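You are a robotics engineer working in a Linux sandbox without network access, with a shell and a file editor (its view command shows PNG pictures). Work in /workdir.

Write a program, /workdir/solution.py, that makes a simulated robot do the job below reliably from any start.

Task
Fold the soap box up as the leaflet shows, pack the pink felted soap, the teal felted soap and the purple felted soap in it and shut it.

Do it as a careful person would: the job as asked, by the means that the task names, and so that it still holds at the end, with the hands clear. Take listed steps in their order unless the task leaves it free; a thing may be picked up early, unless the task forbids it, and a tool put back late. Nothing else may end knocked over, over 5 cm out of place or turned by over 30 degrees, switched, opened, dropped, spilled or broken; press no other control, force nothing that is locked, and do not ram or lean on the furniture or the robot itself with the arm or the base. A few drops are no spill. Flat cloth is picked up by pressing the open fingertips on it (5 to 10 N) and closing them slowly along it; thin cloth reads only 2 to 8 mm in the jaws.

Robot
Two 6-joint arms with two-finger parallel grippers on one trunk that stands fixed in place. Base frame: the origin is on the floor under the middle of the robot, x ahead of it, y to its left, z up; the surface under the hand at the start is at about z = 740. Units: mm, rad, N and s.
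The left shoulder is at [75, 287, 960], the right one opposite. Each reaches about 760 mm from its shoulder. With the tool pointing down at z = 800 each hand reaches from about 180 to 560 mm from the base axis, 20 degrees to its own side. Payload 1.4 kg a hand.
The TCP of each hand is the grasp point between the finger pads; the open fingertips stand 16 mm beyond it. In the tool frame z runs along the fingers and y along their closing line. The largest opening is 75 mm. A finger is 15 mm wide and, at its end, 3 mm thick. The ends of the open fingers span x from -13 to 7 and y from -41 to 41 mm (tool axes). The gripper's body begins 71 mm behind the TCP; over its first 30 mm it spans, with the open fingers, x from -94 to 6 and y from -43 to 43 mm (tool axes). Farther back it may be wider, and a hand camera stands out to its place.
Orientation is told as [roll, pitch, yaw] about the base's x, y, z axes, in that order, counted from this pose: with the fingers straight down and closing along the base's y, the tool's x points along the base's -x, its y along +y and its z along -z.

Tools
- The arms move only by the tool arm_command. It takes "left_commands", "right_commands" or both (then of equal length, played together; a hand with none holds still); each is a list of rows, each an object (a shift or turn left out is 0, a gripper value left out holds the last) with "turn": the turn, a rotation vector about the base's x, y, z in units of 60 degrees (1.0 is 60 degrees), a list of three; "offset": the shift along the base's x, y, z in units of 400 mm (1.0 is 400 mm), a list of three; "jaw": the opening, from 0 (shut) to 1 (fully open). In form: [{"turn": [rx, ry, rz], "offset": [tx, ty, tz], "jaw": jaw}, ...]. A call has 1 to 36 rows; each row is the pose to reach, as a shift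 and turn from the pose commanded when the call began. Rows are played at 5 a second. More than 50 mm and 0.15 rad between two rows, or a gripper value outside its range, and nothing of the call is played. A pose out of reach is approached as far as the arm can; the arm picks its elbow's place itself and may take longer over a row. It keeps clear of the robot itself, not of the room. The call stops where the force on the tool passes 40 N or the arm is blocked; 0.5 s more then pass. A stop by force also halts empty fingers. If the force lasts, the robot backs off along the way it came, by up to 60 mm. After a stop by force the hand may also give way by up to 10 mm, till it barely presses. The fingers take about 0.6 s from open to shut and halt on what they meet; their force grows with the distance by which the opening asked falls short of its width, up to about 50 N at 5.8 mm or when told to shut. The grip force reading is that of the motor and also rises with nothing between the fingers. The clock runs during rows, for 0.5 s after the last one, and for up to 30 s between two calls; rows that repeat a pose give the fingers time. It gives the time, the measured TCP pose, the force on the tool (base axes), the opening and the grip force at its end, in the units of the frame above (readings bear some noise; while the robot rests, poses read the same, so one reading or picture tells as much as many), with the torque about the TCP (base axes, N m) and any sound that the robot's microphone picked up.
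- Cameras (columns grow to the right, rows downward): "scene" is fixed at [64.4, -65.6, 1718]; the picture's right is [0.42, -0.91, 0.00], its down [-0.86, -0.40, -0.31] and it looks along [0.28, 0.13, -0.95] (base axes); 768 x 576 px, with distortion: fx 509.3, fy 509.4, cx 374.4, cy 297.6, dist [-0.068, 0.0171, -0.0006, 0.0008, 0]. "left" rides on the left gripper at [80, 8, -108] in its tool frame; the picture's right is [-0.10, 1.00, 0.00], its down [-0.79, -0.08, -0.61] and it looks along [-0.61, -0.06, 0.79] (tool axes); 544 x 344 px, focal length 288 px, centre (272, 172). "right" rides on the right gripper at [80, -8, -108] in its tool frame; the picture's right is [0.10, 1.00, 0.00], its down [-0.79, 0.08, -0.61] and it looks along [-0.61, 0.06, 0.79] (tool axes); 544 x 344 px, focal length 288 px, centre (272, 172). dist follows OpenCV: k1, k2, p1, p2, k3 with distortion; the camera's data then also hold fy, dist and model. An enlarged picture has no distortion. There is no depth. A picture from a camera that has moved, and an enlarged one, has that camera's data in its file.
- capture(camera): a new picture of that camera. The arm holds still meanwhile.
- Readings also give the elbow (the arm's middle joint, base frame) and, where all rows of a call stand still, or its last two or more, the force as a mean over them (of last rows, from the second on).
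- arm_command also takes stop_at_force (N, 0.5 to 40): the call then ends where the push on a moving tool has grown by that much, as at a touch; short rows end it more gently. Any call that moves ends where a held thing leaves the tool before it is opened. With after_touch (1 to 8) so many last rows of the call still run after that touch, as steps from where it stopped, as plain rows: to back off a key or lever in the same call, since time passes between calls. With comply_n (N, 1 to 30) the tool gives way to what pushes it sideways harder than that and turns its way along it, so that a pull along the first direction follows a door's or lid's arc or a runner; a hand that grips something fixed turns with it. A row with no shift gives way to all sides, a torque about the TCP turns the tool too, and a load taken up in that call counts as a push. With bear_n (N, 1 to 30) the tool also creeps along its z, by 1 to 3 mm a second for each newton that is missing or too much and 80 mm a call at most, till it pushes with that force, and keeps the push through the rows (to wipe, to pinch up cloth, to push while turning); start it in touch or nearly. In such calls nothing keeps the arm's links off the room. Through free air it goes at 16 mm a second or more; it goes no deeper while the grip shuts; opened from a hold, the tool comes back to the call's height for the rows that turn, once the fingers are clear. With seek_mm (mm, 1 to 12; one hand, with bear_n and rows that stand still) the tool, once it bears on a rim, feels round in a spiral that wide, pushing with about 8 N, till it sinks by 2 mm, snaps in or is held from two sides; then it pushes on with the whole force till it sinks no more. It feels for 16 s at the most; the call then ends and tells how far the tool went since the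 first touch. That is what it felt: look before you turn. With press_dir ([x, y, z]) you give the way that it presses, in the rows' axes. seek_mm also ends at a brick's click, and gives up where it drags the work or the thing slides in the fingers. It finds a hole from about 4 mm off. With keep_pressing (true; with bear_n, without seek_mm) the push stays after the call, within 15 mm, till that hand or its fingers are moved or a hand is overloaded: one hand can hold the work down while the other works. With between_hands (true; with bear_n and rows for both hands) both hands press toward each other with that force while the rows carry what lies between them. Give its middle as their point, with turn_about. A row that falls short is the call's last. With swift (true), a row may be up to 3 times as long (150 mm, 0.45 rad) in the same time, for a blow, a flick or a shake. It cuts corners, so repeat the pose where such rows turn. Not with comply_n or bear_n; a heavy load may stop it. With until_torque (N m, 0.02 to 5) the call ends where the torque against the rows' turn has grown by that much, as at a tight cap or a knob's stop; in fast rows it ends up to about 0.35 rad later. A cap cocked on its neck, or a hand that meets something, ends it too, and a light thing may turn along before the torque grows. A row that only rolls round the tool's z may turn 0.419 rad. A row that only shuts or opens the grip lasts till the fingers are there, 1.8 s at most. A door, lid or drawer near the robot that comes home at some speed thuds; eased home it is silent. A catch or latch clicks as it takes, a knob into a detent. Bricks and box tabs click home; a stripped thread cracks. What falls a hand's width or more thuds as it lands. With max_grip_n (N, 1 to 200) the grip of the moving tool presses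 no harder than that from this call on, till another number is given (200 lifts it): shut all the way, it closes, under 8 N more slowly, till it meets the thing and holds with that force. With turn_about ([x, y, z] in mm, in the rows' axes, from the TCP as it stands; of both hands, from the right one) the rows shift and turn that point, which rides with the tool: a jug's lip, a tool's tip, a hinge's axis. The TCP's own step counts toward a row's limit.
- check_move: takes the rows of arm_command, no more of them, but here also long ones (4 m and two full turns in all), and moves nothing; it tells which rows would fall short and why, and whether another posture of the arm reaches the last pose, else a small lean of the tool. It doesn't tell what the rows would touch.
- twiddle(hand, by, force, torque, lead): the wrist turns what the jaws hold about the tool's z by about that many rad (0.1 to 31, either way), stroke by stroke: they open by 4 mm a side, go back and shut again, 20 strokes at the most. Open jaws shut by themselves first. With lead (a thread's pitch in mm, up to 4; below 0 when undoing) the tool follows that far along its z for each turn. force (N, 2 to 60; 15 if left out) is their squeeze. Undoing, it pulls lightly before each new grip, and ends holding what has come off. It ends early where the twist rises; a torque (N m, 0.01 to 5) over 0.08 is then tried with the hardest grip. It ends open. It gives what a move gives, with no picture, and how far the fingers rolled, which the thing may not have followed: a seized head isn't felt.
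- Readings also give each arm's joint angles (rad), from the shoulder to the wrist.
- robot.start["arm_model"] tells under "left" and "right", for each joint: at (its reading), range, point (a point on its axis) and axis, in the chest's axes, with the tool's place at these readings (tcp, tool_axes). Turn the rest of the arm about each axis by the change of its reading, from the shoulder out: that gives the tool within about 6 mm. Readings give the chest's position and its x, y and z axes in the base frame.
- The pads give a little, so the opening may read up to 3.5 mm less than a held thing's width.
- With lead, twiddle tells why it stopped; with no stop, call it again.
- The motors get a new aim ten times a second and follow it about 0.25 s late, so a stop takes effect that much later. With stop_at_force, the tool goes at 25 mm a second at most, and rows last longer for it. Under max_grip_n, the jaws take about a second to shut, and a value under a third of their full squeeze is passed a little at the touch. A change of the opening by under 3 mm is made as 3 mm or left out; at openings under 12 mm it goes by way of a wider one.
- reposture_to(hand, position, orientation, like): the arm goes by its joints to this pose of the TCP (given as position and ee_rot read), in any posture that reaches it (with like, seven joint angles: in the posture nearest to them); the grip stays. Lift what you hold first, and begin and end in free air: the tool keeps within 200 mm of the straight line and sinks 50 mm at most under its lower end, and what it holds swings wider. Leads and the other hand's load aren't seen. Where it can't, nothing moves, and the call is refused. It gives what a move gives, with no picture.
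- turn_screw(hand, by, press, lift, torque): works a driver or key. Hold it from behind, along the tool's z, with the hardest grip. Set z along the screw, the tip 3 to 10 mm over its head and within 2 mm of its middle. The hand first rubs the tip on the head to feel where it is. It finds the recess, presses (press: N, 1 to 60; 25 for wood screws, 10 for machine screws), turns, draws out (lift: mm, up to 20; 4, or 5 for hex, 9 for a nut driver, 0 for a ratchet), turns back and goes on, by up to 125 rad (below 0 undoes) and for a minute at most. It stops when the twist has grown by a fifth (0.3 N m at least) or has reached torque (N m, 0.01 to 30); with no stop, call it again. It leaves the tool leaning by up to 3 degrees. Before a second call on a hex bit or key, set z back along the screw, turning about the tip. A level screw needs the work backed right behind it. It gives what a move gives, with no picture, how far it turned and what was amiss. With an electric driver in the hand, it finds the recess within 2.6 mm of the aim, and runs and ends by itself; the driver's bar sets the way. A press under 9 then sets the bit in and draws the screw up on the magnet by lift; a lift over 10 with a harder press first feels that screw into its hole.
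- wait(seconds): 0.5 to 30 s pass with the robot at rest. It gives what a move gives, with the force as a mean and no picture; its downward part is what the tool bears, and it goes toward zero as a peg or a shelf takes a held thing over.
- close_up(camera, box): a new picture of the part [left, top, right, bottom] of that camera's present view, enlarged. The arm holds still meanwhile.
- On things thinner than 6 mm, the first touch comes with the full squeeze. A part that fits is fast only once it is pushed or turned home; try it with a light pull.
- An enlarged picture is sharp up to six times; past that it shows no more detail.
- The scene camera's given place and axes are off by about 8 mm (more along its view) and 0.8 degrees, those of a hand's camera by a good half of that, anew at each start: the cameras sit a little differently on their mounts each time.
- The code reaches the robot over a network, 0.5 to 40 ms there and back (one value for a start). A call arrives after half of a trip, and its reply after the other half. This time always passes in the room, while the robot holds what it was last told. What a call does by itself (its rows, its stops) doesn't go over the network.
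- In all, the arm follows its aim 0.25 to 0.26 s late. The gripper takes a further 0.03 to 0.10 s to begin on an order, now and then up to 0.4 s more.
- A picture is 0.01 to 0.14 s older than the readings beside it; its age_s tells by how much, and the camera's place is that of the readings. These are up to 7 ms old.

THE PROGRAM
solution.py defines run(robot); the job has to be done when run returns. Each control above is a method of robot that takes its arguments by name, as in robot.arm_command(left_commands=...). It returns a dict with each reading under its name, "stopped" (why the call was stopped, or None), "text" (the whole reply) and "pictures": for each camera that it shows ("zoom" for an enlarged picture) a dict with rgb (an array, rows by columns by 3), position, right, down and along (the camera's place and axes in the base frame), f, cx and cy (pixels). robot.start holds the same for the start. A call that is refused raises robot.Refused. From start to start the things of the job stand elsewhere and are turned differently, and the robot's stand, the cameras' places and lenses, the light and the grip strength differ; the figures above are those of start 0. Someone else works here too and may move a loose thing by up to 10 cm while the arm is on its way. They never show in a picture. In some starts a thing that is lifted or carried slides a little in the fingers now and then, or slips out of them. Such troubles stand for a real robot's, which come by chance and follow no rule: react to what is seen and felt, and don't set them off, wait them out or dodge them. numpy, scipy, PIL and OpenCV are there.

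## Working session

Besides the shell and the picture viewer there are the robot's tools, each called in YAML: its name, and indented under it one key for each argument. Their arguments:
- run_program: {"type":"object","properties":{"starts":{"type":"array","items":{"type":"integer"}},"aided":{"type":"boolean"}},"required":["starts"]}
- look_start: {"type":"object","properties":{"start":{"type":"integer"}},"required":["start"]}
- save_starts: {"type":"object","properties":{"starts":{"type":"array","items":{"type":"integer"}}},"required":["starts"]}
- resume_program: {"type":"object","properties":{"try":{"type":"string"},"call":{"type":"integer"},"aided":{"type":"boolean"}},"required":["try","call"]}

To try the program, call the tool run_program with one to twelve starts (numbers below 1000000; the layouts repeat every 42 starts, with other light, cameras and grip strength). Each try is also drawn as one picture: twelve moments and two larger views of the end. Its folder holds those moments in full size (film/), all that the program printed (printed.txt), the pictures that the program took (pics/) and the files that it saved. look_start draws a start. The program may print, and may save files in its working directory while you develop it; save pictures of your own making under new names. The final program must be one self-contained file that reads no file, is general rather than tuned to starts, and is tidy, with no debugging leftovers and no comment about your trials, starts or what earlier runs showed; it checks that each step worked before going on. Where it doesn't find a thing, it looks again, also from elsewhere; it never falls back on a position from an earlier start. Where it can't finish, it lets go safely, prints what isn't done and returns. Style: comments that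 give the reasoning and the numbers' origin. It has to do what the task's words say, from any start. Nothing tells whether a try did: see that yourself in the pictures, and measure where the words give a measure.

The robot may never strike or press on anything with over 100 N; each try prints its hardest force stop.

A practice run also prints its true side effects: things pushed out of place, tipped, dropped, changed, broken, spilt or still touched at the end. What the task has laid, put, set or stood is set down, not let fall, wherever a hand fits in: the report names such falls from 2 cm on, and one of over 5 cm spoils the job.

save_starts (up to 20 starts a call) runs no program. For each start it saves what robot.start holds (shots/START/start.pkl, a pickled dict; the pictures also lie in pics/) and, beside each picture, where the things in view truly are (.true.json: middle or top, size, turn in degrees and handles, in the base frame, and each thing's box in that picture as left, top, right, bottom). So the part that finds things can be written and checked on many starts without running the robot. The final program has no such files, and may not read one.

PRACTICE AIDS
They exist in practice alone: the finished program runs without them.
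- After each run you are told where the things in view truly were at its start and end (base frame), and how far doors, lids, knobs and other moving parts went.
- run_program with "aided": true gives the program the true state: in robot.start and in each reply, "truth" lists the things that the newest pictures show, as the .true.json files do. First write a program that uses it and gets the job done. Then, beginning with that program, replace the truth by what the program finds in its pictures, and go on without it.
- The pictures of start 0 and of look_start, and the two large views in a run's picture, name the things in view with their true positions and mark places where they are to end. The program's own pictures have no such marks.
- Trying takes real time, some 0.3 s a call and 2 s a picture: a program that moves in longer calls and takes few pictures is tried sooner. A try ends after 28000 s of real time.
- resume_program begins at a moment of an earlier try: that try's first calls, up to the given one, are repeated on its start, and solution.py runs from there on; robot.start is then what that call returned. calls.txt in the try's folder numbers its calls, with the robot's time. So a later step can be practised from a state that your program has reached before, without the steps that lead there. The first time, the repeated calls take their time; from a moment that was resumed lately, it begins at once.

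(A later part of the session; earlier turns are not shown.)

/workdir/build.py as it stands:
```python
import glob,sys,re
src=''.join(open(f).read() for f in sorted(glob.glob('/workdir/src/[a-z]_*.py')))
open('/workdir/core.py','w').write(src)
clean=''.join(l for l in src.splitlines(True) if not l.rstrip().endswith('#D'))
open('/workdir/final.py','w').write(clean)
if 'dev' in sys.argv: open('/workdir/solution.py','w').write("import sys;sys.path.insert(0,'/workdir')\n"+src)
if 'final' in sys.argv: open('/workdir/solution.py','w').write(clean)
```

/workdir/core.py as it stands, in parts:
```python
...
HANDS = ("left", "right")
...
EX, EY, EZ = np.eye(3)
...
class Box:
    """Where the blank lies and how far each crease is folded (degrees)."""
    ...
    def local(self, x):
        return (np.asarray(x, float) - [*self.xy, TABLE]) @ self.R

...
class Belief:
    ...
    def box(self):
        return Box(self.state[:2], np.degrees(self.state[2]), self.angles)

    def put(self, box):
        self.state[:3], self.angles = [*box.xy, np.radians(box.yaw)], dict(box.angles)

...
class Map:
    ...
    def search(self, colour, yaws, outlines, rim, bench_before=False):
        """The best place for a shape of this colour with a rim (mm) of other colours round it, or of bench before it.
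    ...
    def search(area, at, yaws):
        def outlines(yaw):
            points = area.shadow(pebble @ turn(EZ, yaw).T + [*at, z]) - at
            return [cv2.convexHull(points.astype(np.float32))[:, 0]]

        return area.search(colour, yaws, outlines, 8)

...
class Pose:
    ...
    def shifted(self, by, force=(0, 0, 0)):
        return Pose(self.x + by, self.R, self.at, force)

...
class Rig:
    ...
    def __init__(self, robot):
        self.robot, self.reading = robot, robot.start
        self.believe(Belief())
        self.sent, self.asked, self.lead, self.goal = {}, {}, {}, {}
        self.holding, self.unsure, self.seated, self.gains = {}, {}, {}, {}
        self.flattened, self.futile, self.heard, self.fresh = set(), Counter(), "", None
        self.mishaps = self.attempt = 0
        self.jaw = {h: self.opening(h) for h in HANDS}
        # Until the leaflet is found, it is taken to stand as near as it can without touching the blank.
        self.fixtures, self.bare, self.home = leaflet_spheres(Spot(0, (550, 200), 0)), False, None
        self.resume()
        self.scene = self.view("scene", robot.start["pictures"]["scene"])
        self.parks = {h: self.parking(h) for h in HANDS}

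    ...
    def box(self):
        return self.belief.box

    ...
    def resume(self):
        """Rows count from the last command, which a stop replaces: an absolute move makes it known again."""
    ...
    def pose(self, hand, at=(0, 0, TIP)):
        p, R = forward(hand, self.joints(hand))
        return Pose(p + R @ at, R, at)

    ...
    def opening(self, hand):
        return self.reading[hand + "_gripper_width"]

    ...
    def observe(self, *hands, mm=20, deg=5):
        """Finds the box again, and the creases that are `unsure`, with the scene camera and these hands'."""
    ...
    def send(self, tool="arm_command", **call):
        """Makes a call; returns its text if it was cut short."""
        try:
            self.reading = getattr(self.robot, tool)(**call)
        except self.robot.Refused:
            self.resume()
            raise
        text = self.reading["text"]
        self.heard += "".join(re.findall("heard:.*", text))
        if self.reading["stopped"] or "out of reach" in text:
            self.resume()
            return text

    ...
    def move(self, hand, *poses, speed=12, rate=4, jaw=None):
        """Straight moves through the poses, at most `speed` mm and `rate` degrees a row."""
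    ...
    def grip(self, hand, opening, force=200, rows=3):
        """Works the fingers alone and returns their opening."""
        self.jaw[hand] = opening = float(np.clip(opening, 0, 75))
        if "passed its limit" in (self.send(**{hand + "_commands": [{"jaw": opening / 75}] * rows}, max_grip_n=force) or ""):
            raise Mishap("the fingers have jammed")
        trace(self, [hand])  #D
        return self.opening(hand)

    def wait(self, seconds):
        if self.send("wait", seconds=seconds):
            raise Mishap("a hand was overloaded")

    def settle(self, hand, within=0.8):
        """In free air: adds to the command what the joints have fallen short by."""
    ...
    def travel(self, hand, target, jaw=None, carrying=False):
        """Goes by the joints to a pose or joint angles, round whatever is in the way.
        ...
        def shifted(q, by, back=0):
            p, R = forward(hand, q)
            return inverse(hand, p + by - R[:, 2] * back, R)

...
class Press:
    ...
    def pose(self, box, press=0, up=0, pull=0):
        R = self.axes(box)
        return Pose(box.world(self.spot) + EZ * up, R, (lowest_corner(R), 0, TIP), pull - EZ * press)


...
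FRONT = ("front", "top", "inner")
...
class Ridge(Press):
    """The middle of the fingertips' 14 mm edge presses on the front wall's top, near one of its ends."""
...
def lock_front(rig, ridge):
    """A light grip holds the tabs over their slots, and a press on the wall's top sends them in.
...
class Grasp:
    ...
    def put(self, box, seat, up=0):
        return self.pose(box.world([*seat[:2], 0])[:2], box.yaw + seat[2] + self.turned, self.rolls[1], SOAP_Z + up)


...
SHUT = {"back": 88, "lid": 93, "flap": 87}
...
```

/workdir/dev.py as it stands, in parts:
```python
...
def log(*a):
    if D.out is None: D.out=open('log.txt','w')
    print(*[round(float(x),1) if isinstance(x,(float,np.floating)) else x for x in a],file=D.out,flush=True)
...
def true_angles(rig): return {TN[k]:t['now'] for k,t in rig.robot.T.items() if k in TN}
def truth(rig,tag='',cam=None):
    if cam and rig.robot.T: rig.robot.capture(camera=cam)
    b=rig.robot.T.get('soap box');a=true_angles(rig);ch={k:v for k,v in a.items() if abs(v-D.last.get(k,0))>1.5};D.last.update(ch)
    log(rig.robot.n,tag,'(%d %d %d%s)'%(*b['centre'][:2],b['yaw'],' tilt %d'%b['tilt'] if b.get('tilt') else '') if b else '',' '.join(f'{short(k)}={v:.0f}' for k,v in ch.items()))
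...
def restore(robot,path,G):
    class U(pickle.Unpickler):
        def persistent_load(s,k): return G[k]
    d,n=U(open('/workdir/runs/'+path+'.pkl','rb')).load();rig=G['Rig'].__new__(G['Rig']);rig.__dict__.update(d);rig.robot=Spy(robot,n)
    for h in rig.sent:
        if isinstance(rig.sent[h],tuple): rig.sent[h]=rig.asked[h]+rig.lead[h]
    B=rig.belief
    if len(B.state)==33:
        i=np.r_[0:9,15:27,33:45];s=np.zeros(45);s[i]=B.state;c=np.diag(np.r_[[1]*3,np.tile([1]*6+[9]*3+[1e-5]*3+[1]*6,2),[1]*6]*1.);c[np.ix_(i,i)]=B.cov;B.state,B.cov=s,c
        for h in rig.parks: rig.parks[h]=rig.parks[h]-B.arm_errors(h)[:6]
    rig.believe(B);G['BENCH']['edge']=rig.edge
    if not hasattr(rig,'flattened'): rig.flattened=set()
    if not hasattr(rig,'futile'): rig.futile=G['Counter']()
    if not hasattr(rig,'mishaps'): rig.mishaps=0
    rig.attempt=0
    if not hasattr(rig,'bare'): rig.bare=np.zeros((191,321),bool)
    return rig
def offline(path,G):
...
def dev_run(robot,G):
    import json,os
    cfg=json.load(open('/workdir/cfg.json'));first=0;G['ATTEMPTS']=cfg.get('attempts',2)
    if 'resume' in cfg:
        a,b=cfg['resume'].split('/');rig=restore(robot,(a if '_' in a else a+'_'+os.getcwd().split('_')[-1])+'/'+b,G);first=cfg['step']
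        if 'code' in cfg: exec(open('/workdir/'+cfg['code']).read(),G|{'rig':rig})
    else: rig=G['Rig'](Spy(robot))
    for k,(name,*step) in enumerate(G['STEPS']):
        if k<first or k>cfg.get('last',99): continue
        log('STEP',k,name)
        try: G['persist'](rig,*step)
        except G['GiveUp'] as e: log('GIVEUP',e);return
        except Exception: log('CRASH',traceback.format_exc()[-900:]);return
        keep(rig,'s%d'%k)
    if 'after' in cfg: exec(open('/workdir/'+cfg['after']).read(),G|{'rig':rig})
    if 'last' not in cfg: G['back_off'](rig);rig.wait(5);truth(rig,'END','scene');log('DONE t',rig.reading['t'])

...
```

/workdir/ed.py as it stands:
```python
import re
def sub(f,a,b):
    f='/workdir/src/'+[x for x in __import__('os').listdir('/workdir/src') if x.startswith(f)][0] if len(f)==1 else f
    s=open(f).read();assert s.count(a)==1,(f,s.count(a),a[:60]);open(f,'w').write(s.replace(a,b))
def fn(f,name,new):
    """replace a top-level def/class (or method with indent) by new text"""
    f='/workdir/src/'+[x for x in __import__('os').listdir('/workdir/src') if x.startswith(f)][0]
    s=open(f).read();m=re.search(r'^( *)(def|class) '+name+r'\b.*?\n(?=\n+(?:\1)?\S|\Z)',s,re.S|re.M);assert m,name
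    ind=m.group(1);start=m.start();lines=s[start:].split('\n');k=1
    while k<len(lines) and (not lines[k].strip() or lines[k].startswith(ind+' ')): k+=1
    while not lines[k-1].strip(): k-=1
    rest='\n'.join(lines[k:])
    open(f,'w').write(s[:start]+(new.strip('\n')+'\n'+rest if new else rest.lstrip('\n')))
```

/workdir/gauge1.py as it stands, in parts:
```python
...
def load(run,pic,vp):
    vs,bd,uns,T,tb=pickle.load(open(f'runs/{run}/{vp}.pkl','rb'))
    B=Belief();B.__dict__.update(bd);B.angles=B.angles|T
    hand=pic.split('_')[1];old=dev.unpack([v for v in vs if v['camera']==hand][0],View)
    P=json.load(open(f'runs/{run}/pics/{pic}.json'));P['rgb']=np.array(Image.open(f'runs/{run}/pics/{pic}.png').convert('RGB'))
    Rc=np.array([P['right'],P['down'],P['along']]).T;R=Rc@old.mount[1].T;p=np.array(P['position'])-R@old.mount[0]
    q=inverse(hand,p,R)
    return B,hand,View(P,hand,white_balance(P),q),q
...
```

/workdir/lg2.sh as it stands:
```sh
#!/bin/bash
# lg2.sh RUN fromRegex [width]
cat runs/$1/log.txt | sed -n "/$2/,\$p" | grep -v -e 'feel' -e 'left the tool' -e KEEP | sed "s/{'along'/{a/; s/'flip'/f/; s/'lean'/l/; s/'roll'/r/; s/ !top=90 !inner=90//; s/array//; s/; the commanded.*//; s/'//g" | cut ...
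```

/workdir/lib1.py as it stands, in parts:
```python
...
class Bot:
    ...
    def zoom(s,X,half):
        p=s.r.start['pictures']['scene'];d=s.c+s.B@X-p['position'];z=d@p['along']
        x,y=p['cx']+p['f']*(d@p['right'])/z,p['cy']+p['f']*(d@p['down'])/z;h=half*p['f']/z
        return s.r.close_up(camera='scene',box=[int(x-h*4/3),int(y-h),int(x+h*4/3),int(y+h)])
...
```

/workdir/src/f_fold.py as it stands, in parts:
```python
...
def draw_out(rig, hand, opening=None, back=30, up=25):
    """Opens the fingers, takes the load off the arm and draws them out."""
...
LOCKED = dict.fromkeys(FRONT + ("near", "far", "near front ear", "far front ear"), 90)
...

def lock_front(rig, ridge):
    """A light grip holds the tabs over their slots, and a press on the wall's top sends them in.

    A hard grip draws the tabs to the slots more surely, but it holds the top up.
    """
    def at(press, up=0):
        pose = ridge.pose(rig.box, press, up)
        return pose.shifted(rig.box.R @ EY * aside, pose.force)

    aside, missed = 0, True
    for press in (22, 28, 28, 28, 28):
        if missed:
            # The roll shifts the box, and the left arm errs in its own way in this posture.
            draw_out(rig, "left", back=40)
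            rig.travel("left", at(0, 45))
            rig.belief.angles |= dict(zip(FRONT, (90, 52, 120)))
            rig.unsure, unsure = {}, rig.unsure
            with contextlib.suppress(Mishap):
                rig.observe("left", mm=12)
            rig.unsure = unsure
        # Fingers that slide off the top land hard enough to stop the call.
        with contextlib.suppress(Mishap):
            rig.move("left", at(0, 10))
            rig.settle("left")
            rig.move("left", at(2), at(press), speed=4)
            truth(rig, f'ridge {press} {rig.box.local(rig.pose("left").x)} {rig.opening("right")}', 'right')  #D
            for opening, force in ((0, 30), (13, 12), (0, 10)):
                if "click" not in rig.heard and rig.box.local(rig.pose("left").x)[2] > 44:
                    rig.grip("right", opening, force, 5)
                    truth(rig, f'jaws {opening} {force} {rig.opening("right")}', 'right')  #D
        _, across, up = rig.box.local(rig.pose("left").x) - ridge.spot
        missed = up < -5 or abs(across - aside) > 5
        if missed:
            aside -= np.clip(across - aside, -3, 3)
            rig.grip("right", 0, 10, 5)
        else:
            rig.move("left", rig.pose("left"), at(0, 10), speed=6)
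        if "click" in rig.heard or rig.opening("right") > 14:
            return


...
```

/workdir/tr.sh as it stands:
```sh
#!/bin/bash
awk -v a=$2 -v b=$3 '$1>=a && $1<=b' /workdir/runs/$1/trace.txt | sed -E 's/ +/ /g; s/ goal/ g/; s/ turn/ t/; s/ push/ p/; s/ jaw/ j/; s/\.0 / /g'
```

View /workdir/runs/103_start245/film.png

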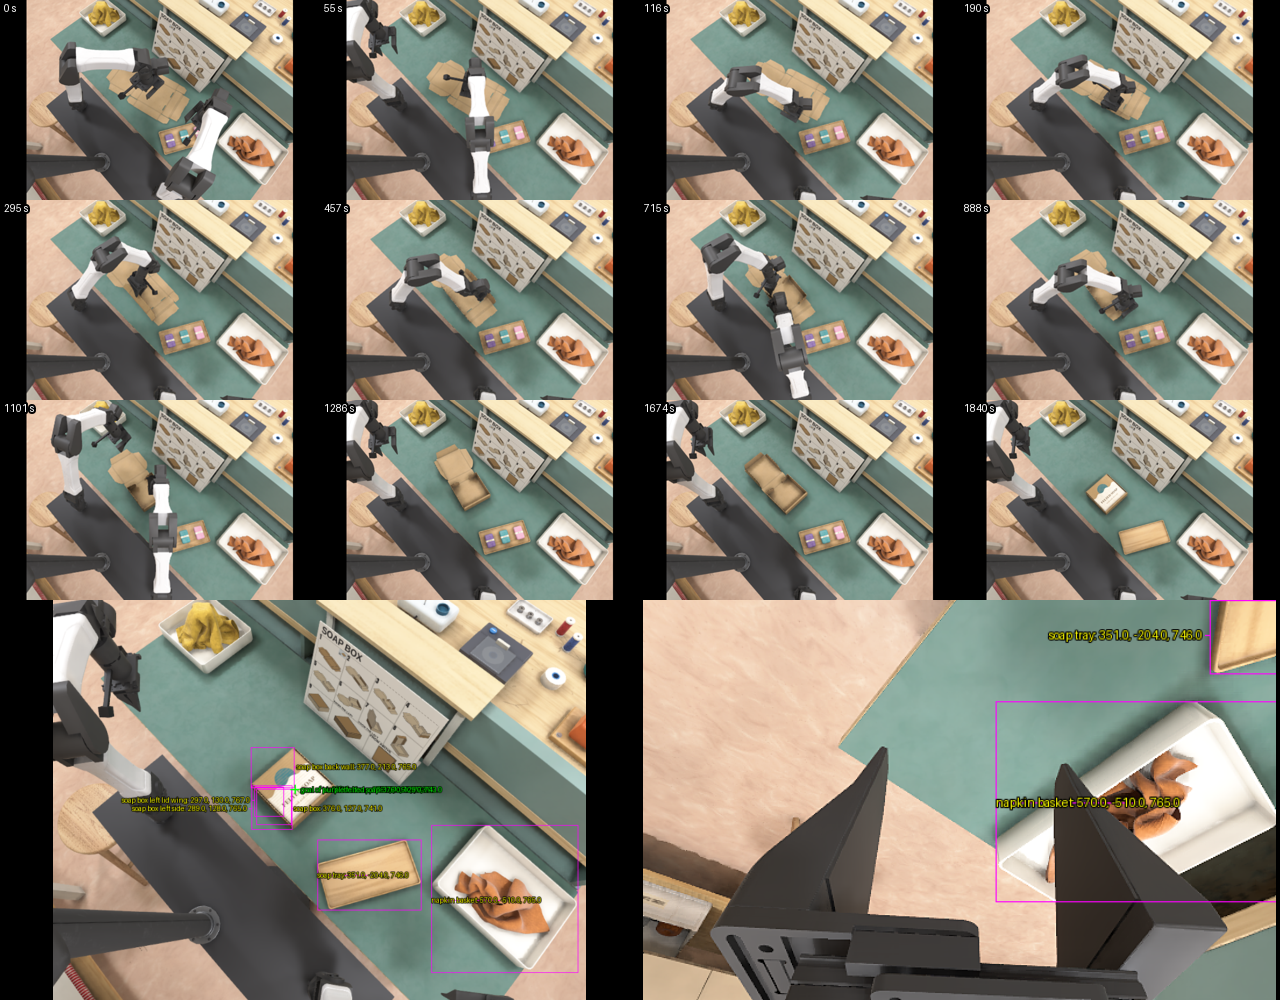

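```bash
cd /workdir; cat > m.py <<'E'
import sys,glob,cv2,numpy as np
rows=[]
for d in sorted(glob.glob(f'runs/{sys.argv[1]}_start*')):
    z=sorted(glob.glob(d+'/pics/*zoom.png'),key=lambda f:int(f.split('/')[-1].split('_')[0]))
    ims=[]
    for f in (z[-4],z[-1]):
        im=cv2.imread(f);h,w=im.shape[:2];s=250/max(h,w);im=cv2.resize(im,None,fx=s,fy=s,interpolation=cv2.INTER_AREA)
        c=np.zeros((250,250,3),np.uint8);c[:im.shape[0],:im.shape[1]]=im[:250,:250];ims.append(c)
    im=np.hstack(ims);cv2.putText(im,d.split('start')[1],(4,20),0,.7,(0,255,255),2);rows.append(im)
while len(rows)%3: rows.append(rows[0]*0)
cv2.imwrite('o.png',np.vstack([np.hstack(rows[i:i+3]) for i in range(0,len(rows),3)]))
E
python3 m.py 103; for r in 101 102; do for d in runs/${r}_start*; do echo "== $d $(grep -E "^[0-9]+ (ridge|jaws) " $d/log.txt | tail -3 | sed -E 's/\([0-9 -]+\)//' | cut -c1-90 | tr '\n' '|')"; done; done
```

```text
== runs/101_start0 508 ridge 22 [-72.6 -82.5  53.7] 9.3  near=89 inner=100 top=80 FFE=90 far=89|
== runs/101_start15 719 ridge 28 [ 72.4 -78.9  52.3] 8.8  top=72|721 jaws 0 30 8.8  |723 jaws 13 12 13.0  top=90 inner=90|
== runs/101_start17 619 jaws 13 12 13.4  top=70 inner=106 FFE=90|621 jaws 0 10 11.5  |630 ridge 28 [-68.1 -75.7  51.2] 9.1  top=80 inner=100|
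== runs/101_start2 542 ridge 28 [-74.8 -82.8  50.6] 8.8  top=72|544 jaws 0 30 8.8  |546 jaws 13 12 12.6  near=89 top=89 inner=91 far=89|
== runs/101_start24 610 jaws 13 12 13.1  top=70 inner=103|612 jaws 0 10 11.0  inner=107|616 ridge 28 [ 72.1 -78.8  51.4] 9.4  near=89 top=80 inner=100 far=89|
== runs/101_start25 532 ridge 22 [ 71.6 -78.9  51.6] 9.9  near=89 top=80 inner=100 far=89|
== runs/101_start3 563 ridge 28 [ 69.9 -80.4  51.8] 8.8 (395 145 -5 tilt 1) inner=109|565 jaws 0 30 8.6 (395 145 -5 tilt 1) |567 jaws 13 12 12.6  near=89 top=90 inner=90 far=89|
== runs/101_start33 559 jaws 13 12 12.8  top=64 inner=110|561 jaws 0 10 9.2  inner=115|569 ridge 28 [ 70.6 -80.7  50.8] 9.2  near=89 top=81 inner=100 far=89|
== runs/101_start5 529 jaws 13 12 12.6  front=90 NFE=90 top=70 inner=106|531 jaws 0 10 10.5  inner=109|539 ridge 28 [ 69.3 -80.7  51.1] 9.3  top=80 inner=100|
== runs/101_start6 722 ridge 28 [ 72.7 -80.9  50.5] 9.0 (398 185 -4 tilt 1) inner=110|724 jaws 0 30 8.6 (398 185 -4 tilt 1) |726 jaws 13 12 12.6  top=87 far=89 inner=94|
== runs/101_start7 573 jaws 13 12 13.2  top=72 inner=101|575 jaws 0 10 12.5  |584 ridge 28 [-71.9 -80.1  49.7] 9.2  near=89 top=81 far=89|
== runs/101_start8 645 jaws 13 12 12.5  top=70 inner=105 FFE=90|647 jaws 0 10 9.9  inner=109|655 ridge 28 [ 69.2 -80.3  50.9] 9.3  top=80 inner=100|
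== runs/102_start43 680 ridge 22 [-70.8 -81.1  50.2] 10.0  near=89 top=80 inner=100 far=89|
== runs/102_start51 841 ridge 28 [ 74.2 -79.2  49.9] 9.1  top=76|843 jaws 0 30 8.7  top=78 inner=102|845 jaws 13 12 12.9  top=90 inner=90|
== runs/102_start53 688 ridge 28 [-70.2 -78.1  50.6] 9.0  top=77 inner=103|690 jaws 0 30 8.8  |692 jaws 13 12 12.8  near=89 top=91 inner=90 far=89|
== runs/102_start55 550 jaws 13 12 13.2  top=71 inner=102|552 jaws 0 10 12.0  inner=105|560 ridge 28 [ 71.9 -80.8  51.9] 9.2  top=81 inner=100|
== runs/102_start58 832 ridge 22 [ 72.8 -81.6  53.6] 8.8 (387 183 1 tilt 1) top=62 inner=118|834 jaws 0 30 8.4 (387 182 1 tilt 1) |836 jaws 13 12 13.2  near=89 top=85 inner=96 far=89|
== runs/102_start60 
== runs/102_start61 549 ridge 28 [ 74.4 -80.   51.8] 9.0  |551 jaws 0 30 8.7  top=75 inner=106|553 jaws 13 12 12.8  top=90 inner=91|
== runs/102_start62 567 ridge 28 [ 69.3 -82.9  54.6] 8.8  |569 jaws 0 30 8.6  |571 jaws 13 12 12.7  near=89 top=92 far=89 inner=89|
== runs/102_start63 630 jaws 13 12 13.3  top=72 inner=100|632 jaws 0 10 12.5  inner=102|640 ridge 28 [ 69.5 -80.8  51.4] 9.4  far=89 top=81 inner=100 near=89|
== runs/102_start64 622 ridge 28 [ 69.  -84.   54.5] 8.9  |624 jaws 0 30 8.9  |626 jaws 13 12 12.9  near=89 top=91 inner=90 far=89|
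== runs/102_start68 664 ridge 28 [-69.2 -79.7  52.1] 8.7  top=71|666 jaws 0 30 8.7  |668 jaws 13 12 12.7  far=89 near=89 top=81 inner=98|
== runs/102_start69 540 jaws 13 12 12.9  inner=105 top=70|542 jaws 0 10 11.2  inner=107|551 ridge 28 [-71.8 -80.4  50.5] 9.2  NFE=90 inner=100 top=80 FFE=90|
```

View /workdir/o.png

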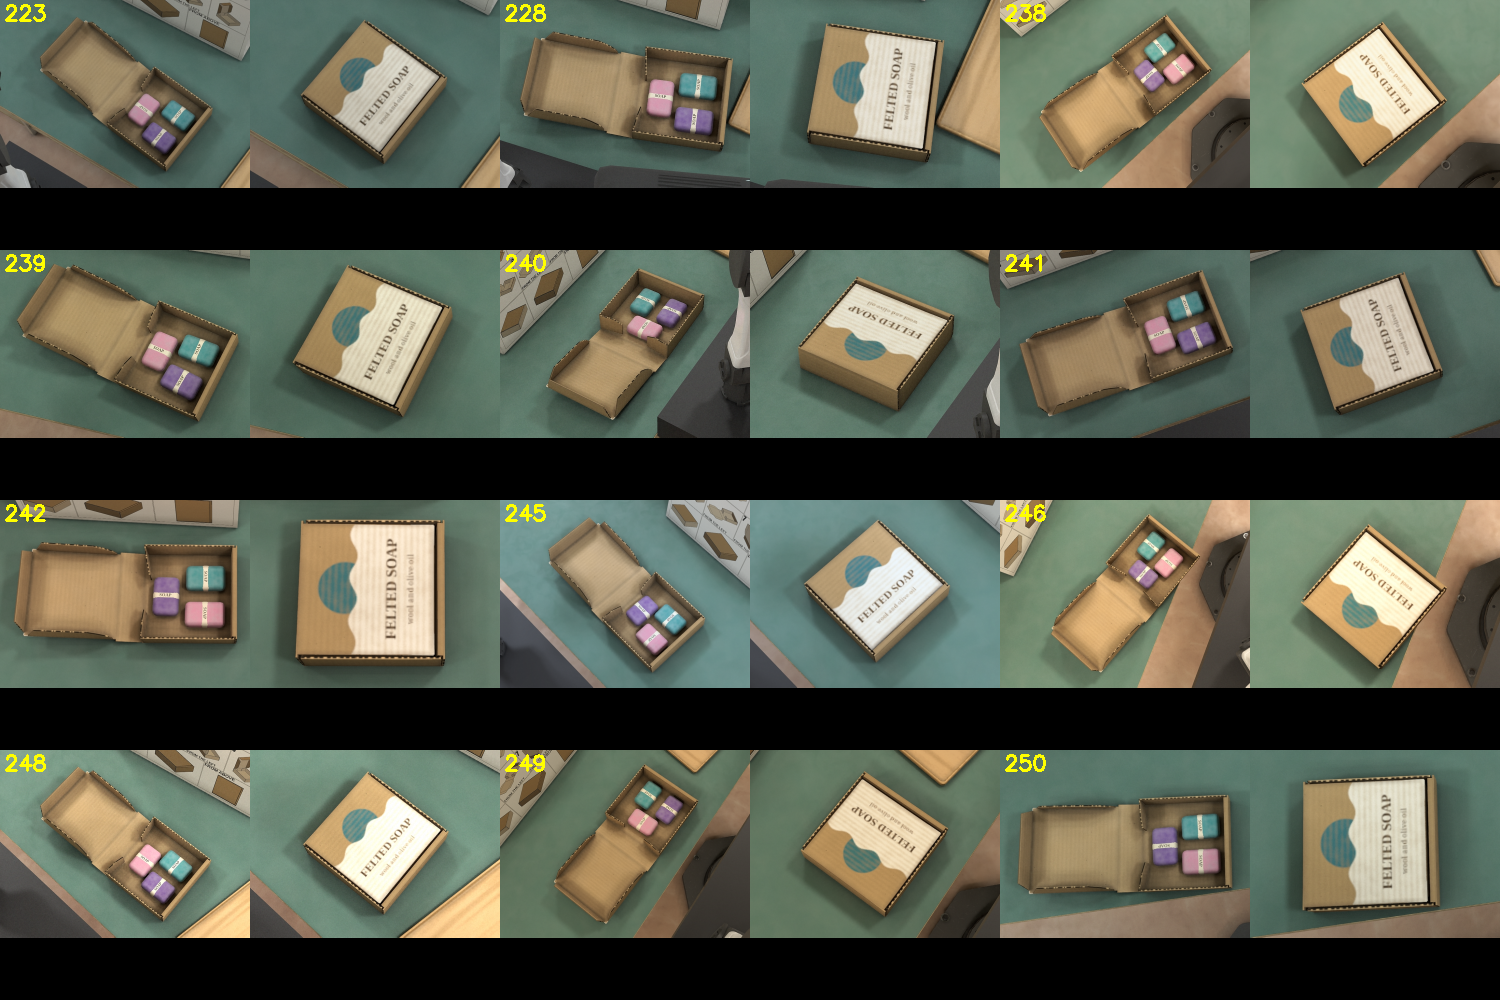

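```bash
cd /workdir; python3 - <<'E'
from ed import *
sub('/workdir/dev.py',"cfg=json.load(open('/workdir/cfg.json'));first=0;","cfg=json.load(open('/workdir/cfg.json'));cfg=cfg.get(os.getcwd().split('start')[-1],cfg);first=0;")
E
python3 build.py dev; ls runs/102_start69/*.pkl | grep -v /v; ./tr.sh 102_start69 527 556; ./lg2.sh 102_start69 'STEP 6' 170 | sed -n '/^plan the front wall/,/STEP 7/p'
```

```text
runs/102_start69/raised497.pkl
runs/102_start69/rolled524.pkl
runs/102_start69/s0.pkl
runs/102_start69/s1.pkl
runs/102_start69/s10.pkl
runs/102_start69/s11.pkl
runs/102_start69/s12.pkl
runs/102_start69/s2.pkl
runs/102_start69/s3.pkl
runs/102_start69/s4.pkl
runs/102_start69/s5.pkl
runs/102_start69/s6.pkl
runs/102_start69/s7.pkl
runs/102_start69/s8.pkl
runs/102_start69/s9.pkl
runs/102_start69/stop.pkl
529 lock_front l g -66 -81 63 off -2.9 0.1 -2.3 t 0 0.5 -0.1 F 0 0 0 p 0.2 0.2 0.4 j 0/0 46N |2|
535 lock_front l g -66 -81 53 off -4.7 0.7 -1.5 t -0.3 0.7 -0.5 F 0 0 -22 p 0.6 -0.8 -22.6 j 0/0 46N |24|
537 lock_front r g -0.6 -84.4 11.2 off 2 -2.1 0 t -0.1 -0.2 0.1 F 0 0 -5 p -0.3 0.3 -5 j 0/8.4 29N |8|
539 lock_front r g -0.6 -84.4 11.2 off 2.8 -0.7 -0.8 t 0.4 -0.3 0.1 F 0 0 -5 p -0.4 0.1 -4.7 j 13/12.9 3N |3|
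541 lock_front r g -0.6 -84.4 11.2 off 1.9 -1.4 -0.8 t 0.1 -0.2 0.1 F 0 0 -5 p -0.3 0.2 -4.8 j 0/11.2 9N |3|
543 lock_front l g -66 -81 63 off 1.3 0.7 0.8 t -0.1 0 0.3 F 0 0 0 p 0 -0.5 -0.4 j 0/0 46N |4|
544 lock_front l g -66 -81 63 off 1 0.8 0 t -0.1 0.1 0.3 F 0 0 0 p -0.1 -0.3 -0.1 j 0/0 46N |3|
550 lock_front l g -66 -81 53 off -5.8 0.6 -2.5 t 0.2 0.9 -0.6 F 0 0 -28 p 0.4 -0.5 -28.4 j 0/0 46N |29|
552 lock_front l g -66 -81 63 off 2.1 1.1 0.3 t 0.4 0.1 0.4 F 0 0 0 p -0.2 -0.3 -0.1 j 0/0 46N |3|
553 draw_out r g -0.6 -84.4 11.2 off 2 -3 -0.5 t -0.2 -0.1 0 F 0 0 -5 p -0.3 0.3 -4.9 j 30/30.2 0N |0|
554 draw_out r g -6.5 -80.7 70.5 off -0.6 1.1 -1.5 t -0.2 0.2 0.1 F 0 0 0 p 0 -0.2 0.4 j 30/30.2 0N |15|
555 draw_out l g -77.7 -56.5 117.7 off -2.8 1.8 -2.9 t 0.1 0.3 0.1 F 0 0 0 p 0.5 -0.7 -0 j 0/0 46N |3|
plan the front wall 12.3 right {a: 0, f: -1, l: 15, r: 35} {tilt: 30, away: 90, spin: 60} {tilt: 43, away: 120, spin: 140, across: 1, slope: 0}
473   seen 458 148 -4  !inner=0 !top=35 0.92 | (457 146 -4) 
494 carried (456 146 -4) NFE=86 inner=19 top=2 front=72 far=80 FFE=85
502 touch [-2.2 23.5] (456 146 -4) near=81 NFE=92 inner=56 top=10 front=91 FFE=92
504 roll 45 51 [ 1.2 28.3] 3 0 (456 146 -4) NFE=95 inner=68 top=13 FFE=94
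506 roll 30 44 [ 1.  32.8] 4 0 (456 146 -4) NFE=97 inner=77 FFE=96
510 roll 15 38 [ 2.  29.7] 10 0 (456 146 -4) NFE=91 inner=104 top=15 far=82 FFE=91
512 roll 5 33 [ 2.1 29.5] 10 0 (456 146 -4) near=84 inner=110 top=20
514 roll 0 26 [ 1.7 29.5] 11 0 (456 146 -4) inner=115 top=26 far=85
520 roll 0 19 [-0.2 14.5] 11 0 (455 145 -4) near=87 inner=124 top=40 far=87
522 roll 0 13 [-0.5 13.7] 9 0 (455 145 -4) top=49
528   seen 456 143 -4  !top=52 !FFE=80 0.84 | (455 144 -4) inner=120 top=59
536 ridge 22 [-70.7 -80.3  51.5] 8.7 (455 144 -4) 
538 jaws 0 30 8.4 (455 144 -4) 
540 jaws 13 12 12.9 (456 144 -4) inner=105 top=70
542 jaws 0 10 11.2 (455 144 -4) inner=107
  TEXT 550 [heard: click, click]
551 ridge 28 [-71.8 -80.4  50.5] 9.2 (456 143 -4) NFE=90 inner=100 top=80 FFE=90
559   seen 456 143 -4 front=91 top=90 inner=90  0.85 | (456 143 -4) top=79
STEP 7 the back wall
```

```bash
cd /workdir; cat > b.py <<'E'
ridge=Ridge(-66,43,120,20)
lock_front(rig,ridge)
truth(rig,'locked '+rig.heard,'right')
rig.grip('right',16)
truth(rig,'open','right')
for press in (20,28,34):
    rig.move('left',ridge.pose(rig.box,2),ridge.pose(rig.box,press),speed=4)
    truth(rig,f'press {press} {rig.box.local(rig.pose("left").x)}','right')
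    rig.wait(4)
    log({k:v for k,v in true_angles(rig).items() if k in FRONT})
    rig.move('left',rig.pose('left'),ridge.pose(rig.box,0,10),speed=6)
    truth(rig,'off','right')
    log({k:v for k,v in true_angles(rig).items() if k in FRONT})
E
echo '{"55":{"attempts":5,"resume":"102/stop","step":12,"code":"a.py"},"69":{"resume":"102/rolled524","step":99,"last":0,"code":"b.py"}}' > cfg.json; sed -n 522,526p runs/102_start69/calls.txt; grep KEEP runs/102_start69/log.txt | grep rolled; cat > a.py <<'E'
rig.reading=rig.robot.start
rig.belief.angles |= SHUT
rig.belief.put(Box((392,217),-6,rig.box.angles))
rig.jaw={h:rig.opening(h) for h in HANDS};rig.holding.clear();rig.unsure={}
rig.resume()
E
```

```text
522 986.6 s capture
523 988.4 s arm_command
524 989.3 s arm_command
525 991.9 s arm_command
526 999.3 s arm_command
KEEP rolled524 call 524 cpu 39
```

resume_program:
  try: "102_start69"
  call: 524
  aided: true

```text
start 69: the program crashed; ended at 1099 s after 46 calls; force stops 0; side effects: none; picture: runs/104_start69/film.png
truly, at the start (base frame, mm): soap box middle [475.0, 64.0, 741.0], turned 13.0 degrees; pink felted soap middle [642.0, -252.0, 755.0], turned 89.0 degrees; soap box inside top [475.0, 66.0, 743.0], turned 13.0 degrees; teal felted soap middle [557.0, -249.0, 755.0], turned 89.0 degrees; purple felted soap middle [472.0, -247.0, 755.0], turned 89.0 degrees; soap box left side middle [368.0, 40.0, 741.0], turned to 0.0 degrees (shut 90.0, open 0.0); soap box left front ear middle [392.0, -69.0, 741.0], turned to -0.0 degrees (shut 90.0, open 0.0); soap box left back ear middle [344.0, 147.0, 741.0], turned to 0.0 degrees (shut 90.0, open 0.0); soap tray middle [557.0, -249.0, 746.0], turned 89.0 degrees; soap box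 inner wall middle [511.0, -95.0, 741.0], turned to 0.0 degrees (shut 90.0, open 0.0); soap box wall top middle [505.0, -69.0, 741.0], turned to -0.0 degrees (shut 90.0, open 0.0); soap box left lid wing middle [330.0, 256.0, 741.0], turned to 0.0 degrees (shut 90.0, open 0.0); soap box front wall middle [499.0, -43.0, 741.0], turned to -0.0 degrees (shut 90.0, open 0.0); soap box back wall middle [451.0, 172.0, 741.0], turned to -0.0 degrees (shut 90.0, open 0.0); soap box lid middle [428.0, 274.0, 741.0], turned to -0.0 degrees (shut 90.0, open 0.0); soap box right side middle [583.0, 88.0, 741.0], turned to 0.0 degrees (shut 90.0, open 0.0)
truly, at the end (base frame, mm): soap box middle [454.0, 141.0, 742.0], turned -4.0 degrees; pink felted soap middle [642.0, -252.0, 755.0], turned 89.0 degrees; soap box inside top [455.0, 142.0, 743.0], turned -4.0 degrees; teal felted soap middle [557.0, -249.0, 755.0], turned 89.0 degrees; purple felted soap middle [472.0, -247.0, 755.0], turned 89.0 degrees; soap box inner wall middle [448.0, 61.0, 765.0], turned to 85.9 degrees (shut 90.0, open 0.0); soap box front wall middle [448.0, 54.0, 765.0], turned to 89.4 degrees (shut 90.0, open 0.0); soap box wall top middle [448.0, 57.0, 788.0], turned to 93.3 degrees (shut 90.0, open 0.0); soap box left front ear middle [391.0, 62.0, 765.0], turned to 89.6 degrees (shut 90.0, open 0.0); soap box left side middle [368.0, 147.0, 765.0], turned to 89.8 degrees (shut 90.0, open 0.0); soap box right side middle [541.0, 134.0, 765.0], turned to 89.8 degrees (shut 90.0, open 0.0); soap box left back ear middle [400.0, 226.0, 765.0], turned to 95.9 degrees (shut 90.0, open 0.0); soap box right back ear middle [521.0, 216.0, 765.0], turned to 97.8 degrees (shut 90.0, open 0.0); soap box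 back wall middle [463.0, 251.0, 742.0], turned to -0.0 degrees (shut 90.0, open 0.0); soap box lid middle [471.0, 355.0, 741.0], turned to 0.0 degrees (shut 90.0, open 0.0); soap box left lid wing middle [371.0, 366.0, 742.0], turned to 0.1 degrees (shut 90.0, open 0.0)
truly, parts that move: soap box left side turns from 90 (shut) to 0 (open) degrees: 0 at the start, 0 to 139.4 on the way, 89.8 at the end; soap box left front ear turns from 90 (shut) to 0 (open) degrees: -0 at the start, -10.3 to 142.6 on the way, 89.6 at the end; soap box left back ear turns from 90 (shut) to 0 (open) degrees: 0 at the start, -10.2 to 164.3 on the way, 95.9 at the end; soap box inner wall turns from 90 (shut) to 0 (open) degrees: 0 at the start, 0 to 124.7 on the way, 85.9 at the end; soap box wall top turns from 90 (shut) to 0 (open) degrees: -0 at the start, -0 to 93.3 on the way, 93.3 at the end; soap box left lid wing turns from 90 (shut) to 0 (open) degrees: 0 at the start, 0 to 0.1 on the way, 0.1 at the end; soap box front wall turns from 90 (shut) to 0 (open) degrees: -0 at the start, -0.1 to 91.4 on the way, 89.4 at the end; soap box back wall turns from 90 (shut) to 0 (open) degrees: -0 at the start, -1.2 to 0.3 on the way, -0 at the end
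Traceback (most recent call last):
  File "solution.py", line 2713, in run
    return dev_run(robot, globals())  #D
  File "/workdir/dev.py", line 75, in dev_run
    if 'code' in cfg: exec(open('/workdir/'+cfg['code']).read(),G|{'rig':rig})
                      ~~~~^^^^^^^^^^^^^^^^^^^^^^^^^^^^^^^^^^^^^^^^^^^^^^^^^^^^
  File "<string>", line 7, in <module>
  File "solution.py", line 1155, in move
    self.follow(hand, steps, None if jaw is None else np.linspace(self.jaw[hand], jaw, len(steps) + 1)[1:])
    ~~~~~~~~~~~^^^^^^^^^^^^^^^^^^^^^^^^^^^^^^^^^^^^^^^^^^^^^^^^^^^^^^^^^^^^^^^^^^^^^^^^^^^^^^^^^^^^^^^^^^^^
  File "solution.py", line 1140, in follow
    self.together(paths, None if jaws is None else {hand: jaws})
    ~~~~~~~~~~~~~^^^^^^^^^^^^^^^^^^^^^^^^^^^^^^^^^^^^^^^^^^^^^^^
  File "solution.py", line 1143, in together
    self.play({h: [step.command(h) for step in steps] for h, steps in paths.items()}, jaws)
    ~~~~~~~~~^^^^^^^^^^^^^^^^^^^^^^^^^^^^^^^^^^^^^^^^^^^^^^^^^^^^^^^^^^^^^^^^^^^^^^^^^^^^^^
  File "solution.py", line 1105, in play
    raise Mishap("a move was cut short")
<run_path>.Mishap: a move was cut short
```

```bash
cd /workdir; cut -c1-200 runs/104_start69/log.txt; ./tr.sh 104_start69 550 580
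```

```text
528   seen 455 143 -4  !top=52 !FFE=80 0.85 | (455 144 -4) inner=120 front=90 top=59 FFE=90 NFE=90 FBE=98 NBE=96 far=88 near=88
536 ridge 22 [-70.7 -80.   50.9] 8.7 (455 144 -4) 
538 jaws 0 30 8.4 (455 144 -4) 
540 jaws 13 12 13.7 (456 143 -4) inner=102 top=71
542 jaws 0 10 13.4 (456 143 -4) 
  TEXT 550 ['heard: click, click']
551 ridge 28 [-71.5 -80.5  50.5] 9.2 (456 142 -4) inner=100 top=80
553 locked heard: click, click (456 142 -4) 
555 open (456 142 -4) top=79
557 press 20 [-69.9 -78.1  51.2] (456 142 -4) 
{'inner': 99.7, 'front': 89.5, 'top': 79.3}
560 off (456 142 -4) 
{'inner': 99.2, 'front': 89.5, 'top': 79.8}
563 press 28 [-72.1 -79.   48. ] (456 141 -4) inner=90 top=90
{'inner': 90.1, 'front': 89.7, 'top': 90.4}
566 off (456 141 -4) inner=88 far=90 near=90
{'inner': 87.6, 'front': 89.4, 'top': 91.5}
  TEXT 568 ['stopped in row 19 (left hand): the arm was blocked (hand on something outside)']
550 lock_front l g -66 -81 53 off -5.5 0.5 -2.5 t 0.1 0.8 -0.7 F 0 0 -28 p 0.3 -0.3 -28.2 j 0/0 46N |29|
552 lock_front l g -66 -81 63 off 1.5 0.7 0.8 t 0.1 0 0 F 0 0 0 p -0 -0.4 -0.3 j 0/0 46N |4|
554 <module> r g -0.1 -84.5 11.2 off 2.5 -2.3 0.6 t -0.2 -0.3 0.1 F 0 0 -5 p -0.3 0.3 -5.2 j 16/16.2 0N |4|
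556 <module> l g -66 -81 53 off -3.9 2.9 -1.8 t 0.3 1.2 0 F 0 0 -20 p 0.8 -1.9 -21.3 j 0/0 46N |22|
559 <module> l g -66 -81 63 off 0.3 0.5 -1.1 t 0.1 0.3 0 F 0 0 0 p -0.2 0.2 0.4 j 0/0 46N |3|
562 <module> l g -66 -81 53 off -6.1 2 -5 t 0.6 1.1 -0.2 F 0 0 -28 p 0.1 -0.3 -27.7 j 0/0 46N |27|
565 <module> l g -66 -81 63 off 1.8 1.1 -0.2 t 0.2 0.1 0.1 F 0 0 0 p -0.3 -0.2 0.1 j 0/0 46N |3|
```

```bash
cd /workdir; cat > b.py <<'E'
ridge=Ridge(-66,43,120,20)
lock_front(rig,ridge)
truth(rig,'locked '+rig.heard,'right')
rig.grip('right',16)
truth(rig,'open','right')
for press in (22,24,26,28,30):
    rig.move('left',ridge.pose(rig.box,2),ridge.pose(rig.box,press),speed=4)
    truth(rig,f'press {press} {rig.box.local(rig.pose("left").x)}','right')
    rig.wait(3)
    truth(rig,f'held {press} {rig.box.local(rig.pose("left").x)}','right')
    log({k:v for k,v in true_angles(rig).items() if k in FRONT})
    rig.move('left',rig.pose('left'),ridge.pose(rig.box,0,10),speed=6)
    truth(rig,'off','right')
E

```

```text
(no output)
```

resume_program:
  try: "102_start69"
  call: 524
  aided: true

```text
start 69: the program ran to its end; ended at 1148 s after 70 calls; force stops 0; side effects: soap box front is still touched; picture: runs/105_start69/film.png
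truly, at the start (base frame, mm): soap box middle [475.0, 64.0, 741.0], turned 13.0 degrees; pink felted soap middle [642.0, -252.0, 755.0], turned 89.0 degrees; soap box inside top [475.0, 66.0, 743.0], turned 13.0 degrees; teal felted soap middle [557.0, -249.0, 755.0], turned 89.0 degrees; purple felted soap middle [472.0, -247.0, 755.0], turned 89.0 degrees; soap box left side middle [368.0, 40.0, 741.0], turned to 0.0 degrees (shut 90.0, open 0.0); soap box left front ear middle [392.0, -69.0, 741.0], turned to -0.0 degrees (shut 90.0, open 0.0); soap box left back ear middle [344.0, 147.0, 741.0], turned to 0.0 degrees (shut 90.0, open 0.0); soap tray middle [557.0, -249.0, 746.0], turned 89.0 degrees; soap box inner wall middle [511.0, -95.0, 741.0], turned to 0.0 degrees (shut 90.0, open 0.0); soap box wall top middle [505.0, -69.0, 741.0], turned to -0.0 degrees (shut 90.0, open 0.0); soap box left lid wing middle [330.0, 256.0, 741.0], turned to 0.0 degrees (shut 90.0, open 0.0); soap box front wall middle [499.0, -43.0, 741.0], turned to -0.0 degrees (shut 90.0, open 0.0); soap box back wall middle [451.0, 172.0, 741.0], turned to -0.0 degrees (shut 90.0, open 0.0); soap box lid middle [428.0, 274.0, 741.0], turned to -0.0 degrees (shut 90.0, open 0.0); soap box right side middle [583.0, 88.0, 741.0], turned to 0.0 degrees (shut 90.0, open 0.0)
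truly, at the end (base frame, mm): soap box middle [456.0, 140.0, 742.0], turned -4.0 degrees; pink felted soap middle [642.0, -252.0, 755.0], turned 89.0 degrees; soap box inside top [456.0, 141.0, 743.0], turned -4.0 degrees; teal felted soap middle [557.0, -249.0, 755.0], turned 89.0 degrees; purple felted soap middle [472.0, -247.0, 755.0], turned 89.0 degrees; soap box inner wall middle [451.0, 60.0, 765.0], turned to 85.5 degrees (shut 90.0, open 0.0); soap box front wall middle [451.0, 53.0, 765.0], turned to 89.4 degrees (shut 90.0, open 0.0); soap box wall top middle [451.0, 56.0, 788.0], turned to 93.6 degrees (shut 90.0, open 0.0); soap box left front ear middle [394.0, 60.0, 765.0], turned to 89.6 degrees (shut 90.0, open 0.0); soap box left side middle [370.0, 145.0, 765.0], turned to 89.8 degrees (shut 90.0, open 0.0); soap box right side middle [543.0, 134.0, 765.0], turned to 89.8 degrees (shut 90.0, open 0.0); soap box left back ear middle [401.0, 224.0, 765.0], turned to 95.9 degrees (shut 90.0, open 0.0); soap box right back ear middle [521.0, 215.0, 765.0], turned to 97.8 degrees (shut 90.0, open 0.0); soap box back wall middle [463.0, 250.0, 742.0], turned to -0.1 degrees (shut 90.0, open 0.0); soap box lid middle [470.0, 354.0, 741.0], turned to 0.1 degrees (shut 90.0, open 0.0); soap box left lid wing middle [370.0, 364.0, 742.0], turned to 0.1 degrees (shut 90.0, open 0.0)
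truly, parts that move: soap box left side turns from 90 (shut) to 0 (open) degrees: 0 at the start, 0 to 89.8 on the way, 89.8 at the end; soap box left front ear turns from 90 (shut) to 0 (open) degrees: -0 at the start, -0 to 90 on the way, 89.6 at the end; soap box left back ear turns from 90 (shut) to 0 (open) degrees: 0 at the start, 0 to 96 on the way, 95.9 at the end; soap box inner wall turns from 90 (shut) to 0 (open) degrees: 0 at the start, 0 to 120.9 on the way, 85.5 at the end; soap box wall top turns from 90 (shut) to 0 (open) degrees: -0 at the start, -0 to 95 on the way, 93.6 at the end; soap box left lid wing turns from 90 (shut) to 0 (open) degrees: 0 at the start, 0 to 0.1 on the way, 0.1 at the end; soap box front wall turns from 90 (shut) to 0 (open) degrees: -0 at the start, -0 to 90.6 on the way, 89.4 at the end; soap box back wall turns from 90 (shut) to 0 (open) degrees: -0 at the start, -0.6 to -0 on the way, -0.1 at the end
```

```bash
cd /workdir; cut -c1-200 runs/105_start69/log.txt
```

```text
528   seen 455 143 -4  !top=52 0.84 | (455 145 -4) inner=120 front=90 top=59 NFE=90 FBE=98 NBE=96 far=88 near=88
536 ridge 22 [-71.8 -80.6  51.4] 8.7 (455 144 -4) 
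538 jaws 0 30 8.4 (455 143 -4) 
540 jaws 13 12 13.2 (456 143 -4) inner=103 top=71
542 jaws 0 10 13.2 (456 143 -4) 
551 ridge 28 [-72.9 -81.4  50.8] 9.0 (456 142 -4) top=76
553 jaws 0 30 8.7 (456 142 -4) 
  TEXT 554 ['heard: click, click']
555 jaws 13 12 12.3 (456 142 -4) inner=90 top=90
557 locked heard: click, click (456 141 -4) 
559 open (456 141 -4) 
562 press 22 [-72.  -79.3  48. ] (456 141 -4) 
564 held 22 [-72.  -79.3  48. ] (456 141 -4) 
{'inner': 89.7, 'front': 89.5, 'top': 90.8}
566 off (456 141 -4) 
569 press 24 [-72.3 -77.7  46.4] (456 141 -4) 
571 held 24 [-72.3 -77.7  46.4] (456 141 -4) 
{'inner': 89.6, 'front': 89.5, 'top': 91.0}
573 off (456 141 -4) 
576 press 26 [-73.8 -79.7  47.2] (456 140 -4) 
578 held 26 [-73.8 -79.7  47.2] (456 140 -4) inner=89 top=92
{'inner': 88.6, 'front': 89.5, 'top': 92.0}
580 off (456 140 -4) 
583 press 28 [-73.4 -77.5  45.9] (456 140 -4) far=90 near=90
585 held 28 [-73.4 -77.5  45.9] (456 140 -4) inner=86 top=94
{'inner': 86.5, 'front': 89.5, 'top': 94.0}
587 off (456 140 -4) 
590 press 30 [-72.3 -78.7  46.8] (456 140 -4) 
592 held 30 [-72.3 -78.7  46.8] (456 140 -4) 
{'inner': 85.5, 'front': 89.5, 'top': 95.0}
594 off (456 140 -4) 
```

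```bash
cd /workdir; python3 - <<'E'
from ed import *
fn('f','lock_front','''
def lock_front(rig, ridge):
    """A light grip holds the tabs over their slots, and a press on the wall's top sends them in.

    A hard grip draws the tabs to the slots more surely, but it holds the top up. They click when the top
    is still 10 degrees short, so one more press follows with the grip off.
    """
    def at(press, up=0):
        pose = ridge.pose(rig.box, press, up)
        return pose.shifted(rig.box.R @ EY * aside, pose.force)

    aside, missed = 0, True
    for press in (22, 28, 28, 28, 28, 28):
        last = rig.clicked
        if missed:
            # The roll shifts the box, and the left arm errs in its own way in this posture.
            draw_out(rig, "left", back=40)
            rig.travel("left", at(0, 45))
            rig.belief.angles |= LOCKED if last else dict(zip(FRONT, (90, 52, 120)))
            rig.unsure, unsure = {}, rig.unsure
            with contextlib.suppress(Mishap):
                rig.observe("left", mm=12)
            rig.unsure = unsure
        # Fingers that slide off the top land hard enough to stop the call.
        with contextlib.suppress(Mishap):
            rig.move("left", at(0, 10))
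            rig.settle("left")
            rig.move("left", at(2), at(press), speed=4)
            truth(rig, f'ridge {press} {rig.box.local(rig.pose("left").x)} {rig.opening("right")}', 'right')  #D
            for opening, force in ((0, 30), (13, 12), (0, 10)):
                if not rig.clicked and rig.box.local(rig.pose("left").x)[2] > 44:
                    rig.grip("right", opening, force, 5)
                    truth(rig, f'jaws {opening} {force} {rig.opening("right")}', 'right')  #D
            if rig.clicked:
                rig.grip("right", 16, rows=5)
                truth(rig, f'free {rig.box.local(rig.pose("left").x)}', 'right')  #D
        _, across, up = rig.box.local(rig.pose("left").x) - ridge.spot
        missed = up < (-10 if rig.clicked else -5) or abs(across - aside) > 5
        if missed:
            aside -= np.clip(across - aside, -3, 3)
            if not rig.clicked:
                rig.grip("right", 0, 10, 5)
        else:
            rig.move("left", rig.pose("left"), at(0, 10), speed=6)
        if last and up > -10 or not rig.clicked and rig.opening("right") > 14:
            return
''')
s=open('src/f_fold.py').read().replace('"click" in rig.heard','rig.clicked');open('src/f_fold.py','w').write(s)
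sub('d','''self.flattened, self.futile, self.heard, self.fresh = set(), Counter(), "", None''','''self.flattened, self.futile, self.clicked, self.fresh = set(), Counter(), False, None''')
sub('d','''        self.heard += "".join(re.findall("heard:.*", text))
''','''        self.clicked |= bool(re.search("heard:.*click", text))
''')
sub('/workdir/dev.py','''    rig.attempt=0
''','''    rig.attempt=0
    if not hasattr(rig,'clicked'): rig.clicked='click' in rig.heard
''')
E
grep -n "heard" src/*.py; grep -h -o "heard: [a-z, ]*" runs/10[0-2]_start*/log.txt | sort | uniq -c; python3 build.py dev; cat > b.py <<'E'
ridge=Ridge(-66,43,120,20)
lock_front(rig,ridge)
draw_out(rig, "right", 30, 60, 0)
draw_out(rig, "left", back=40)
truth(rig,'end','right')
log({k:v for k,v in true_angles(rig).items() if k in FRONT})
E
```

```text
src/d_move.py:242:        self.clicked |= bool(re.search("heard:.*click", text))
     30 heard: click, click
      1 heard: thud
```

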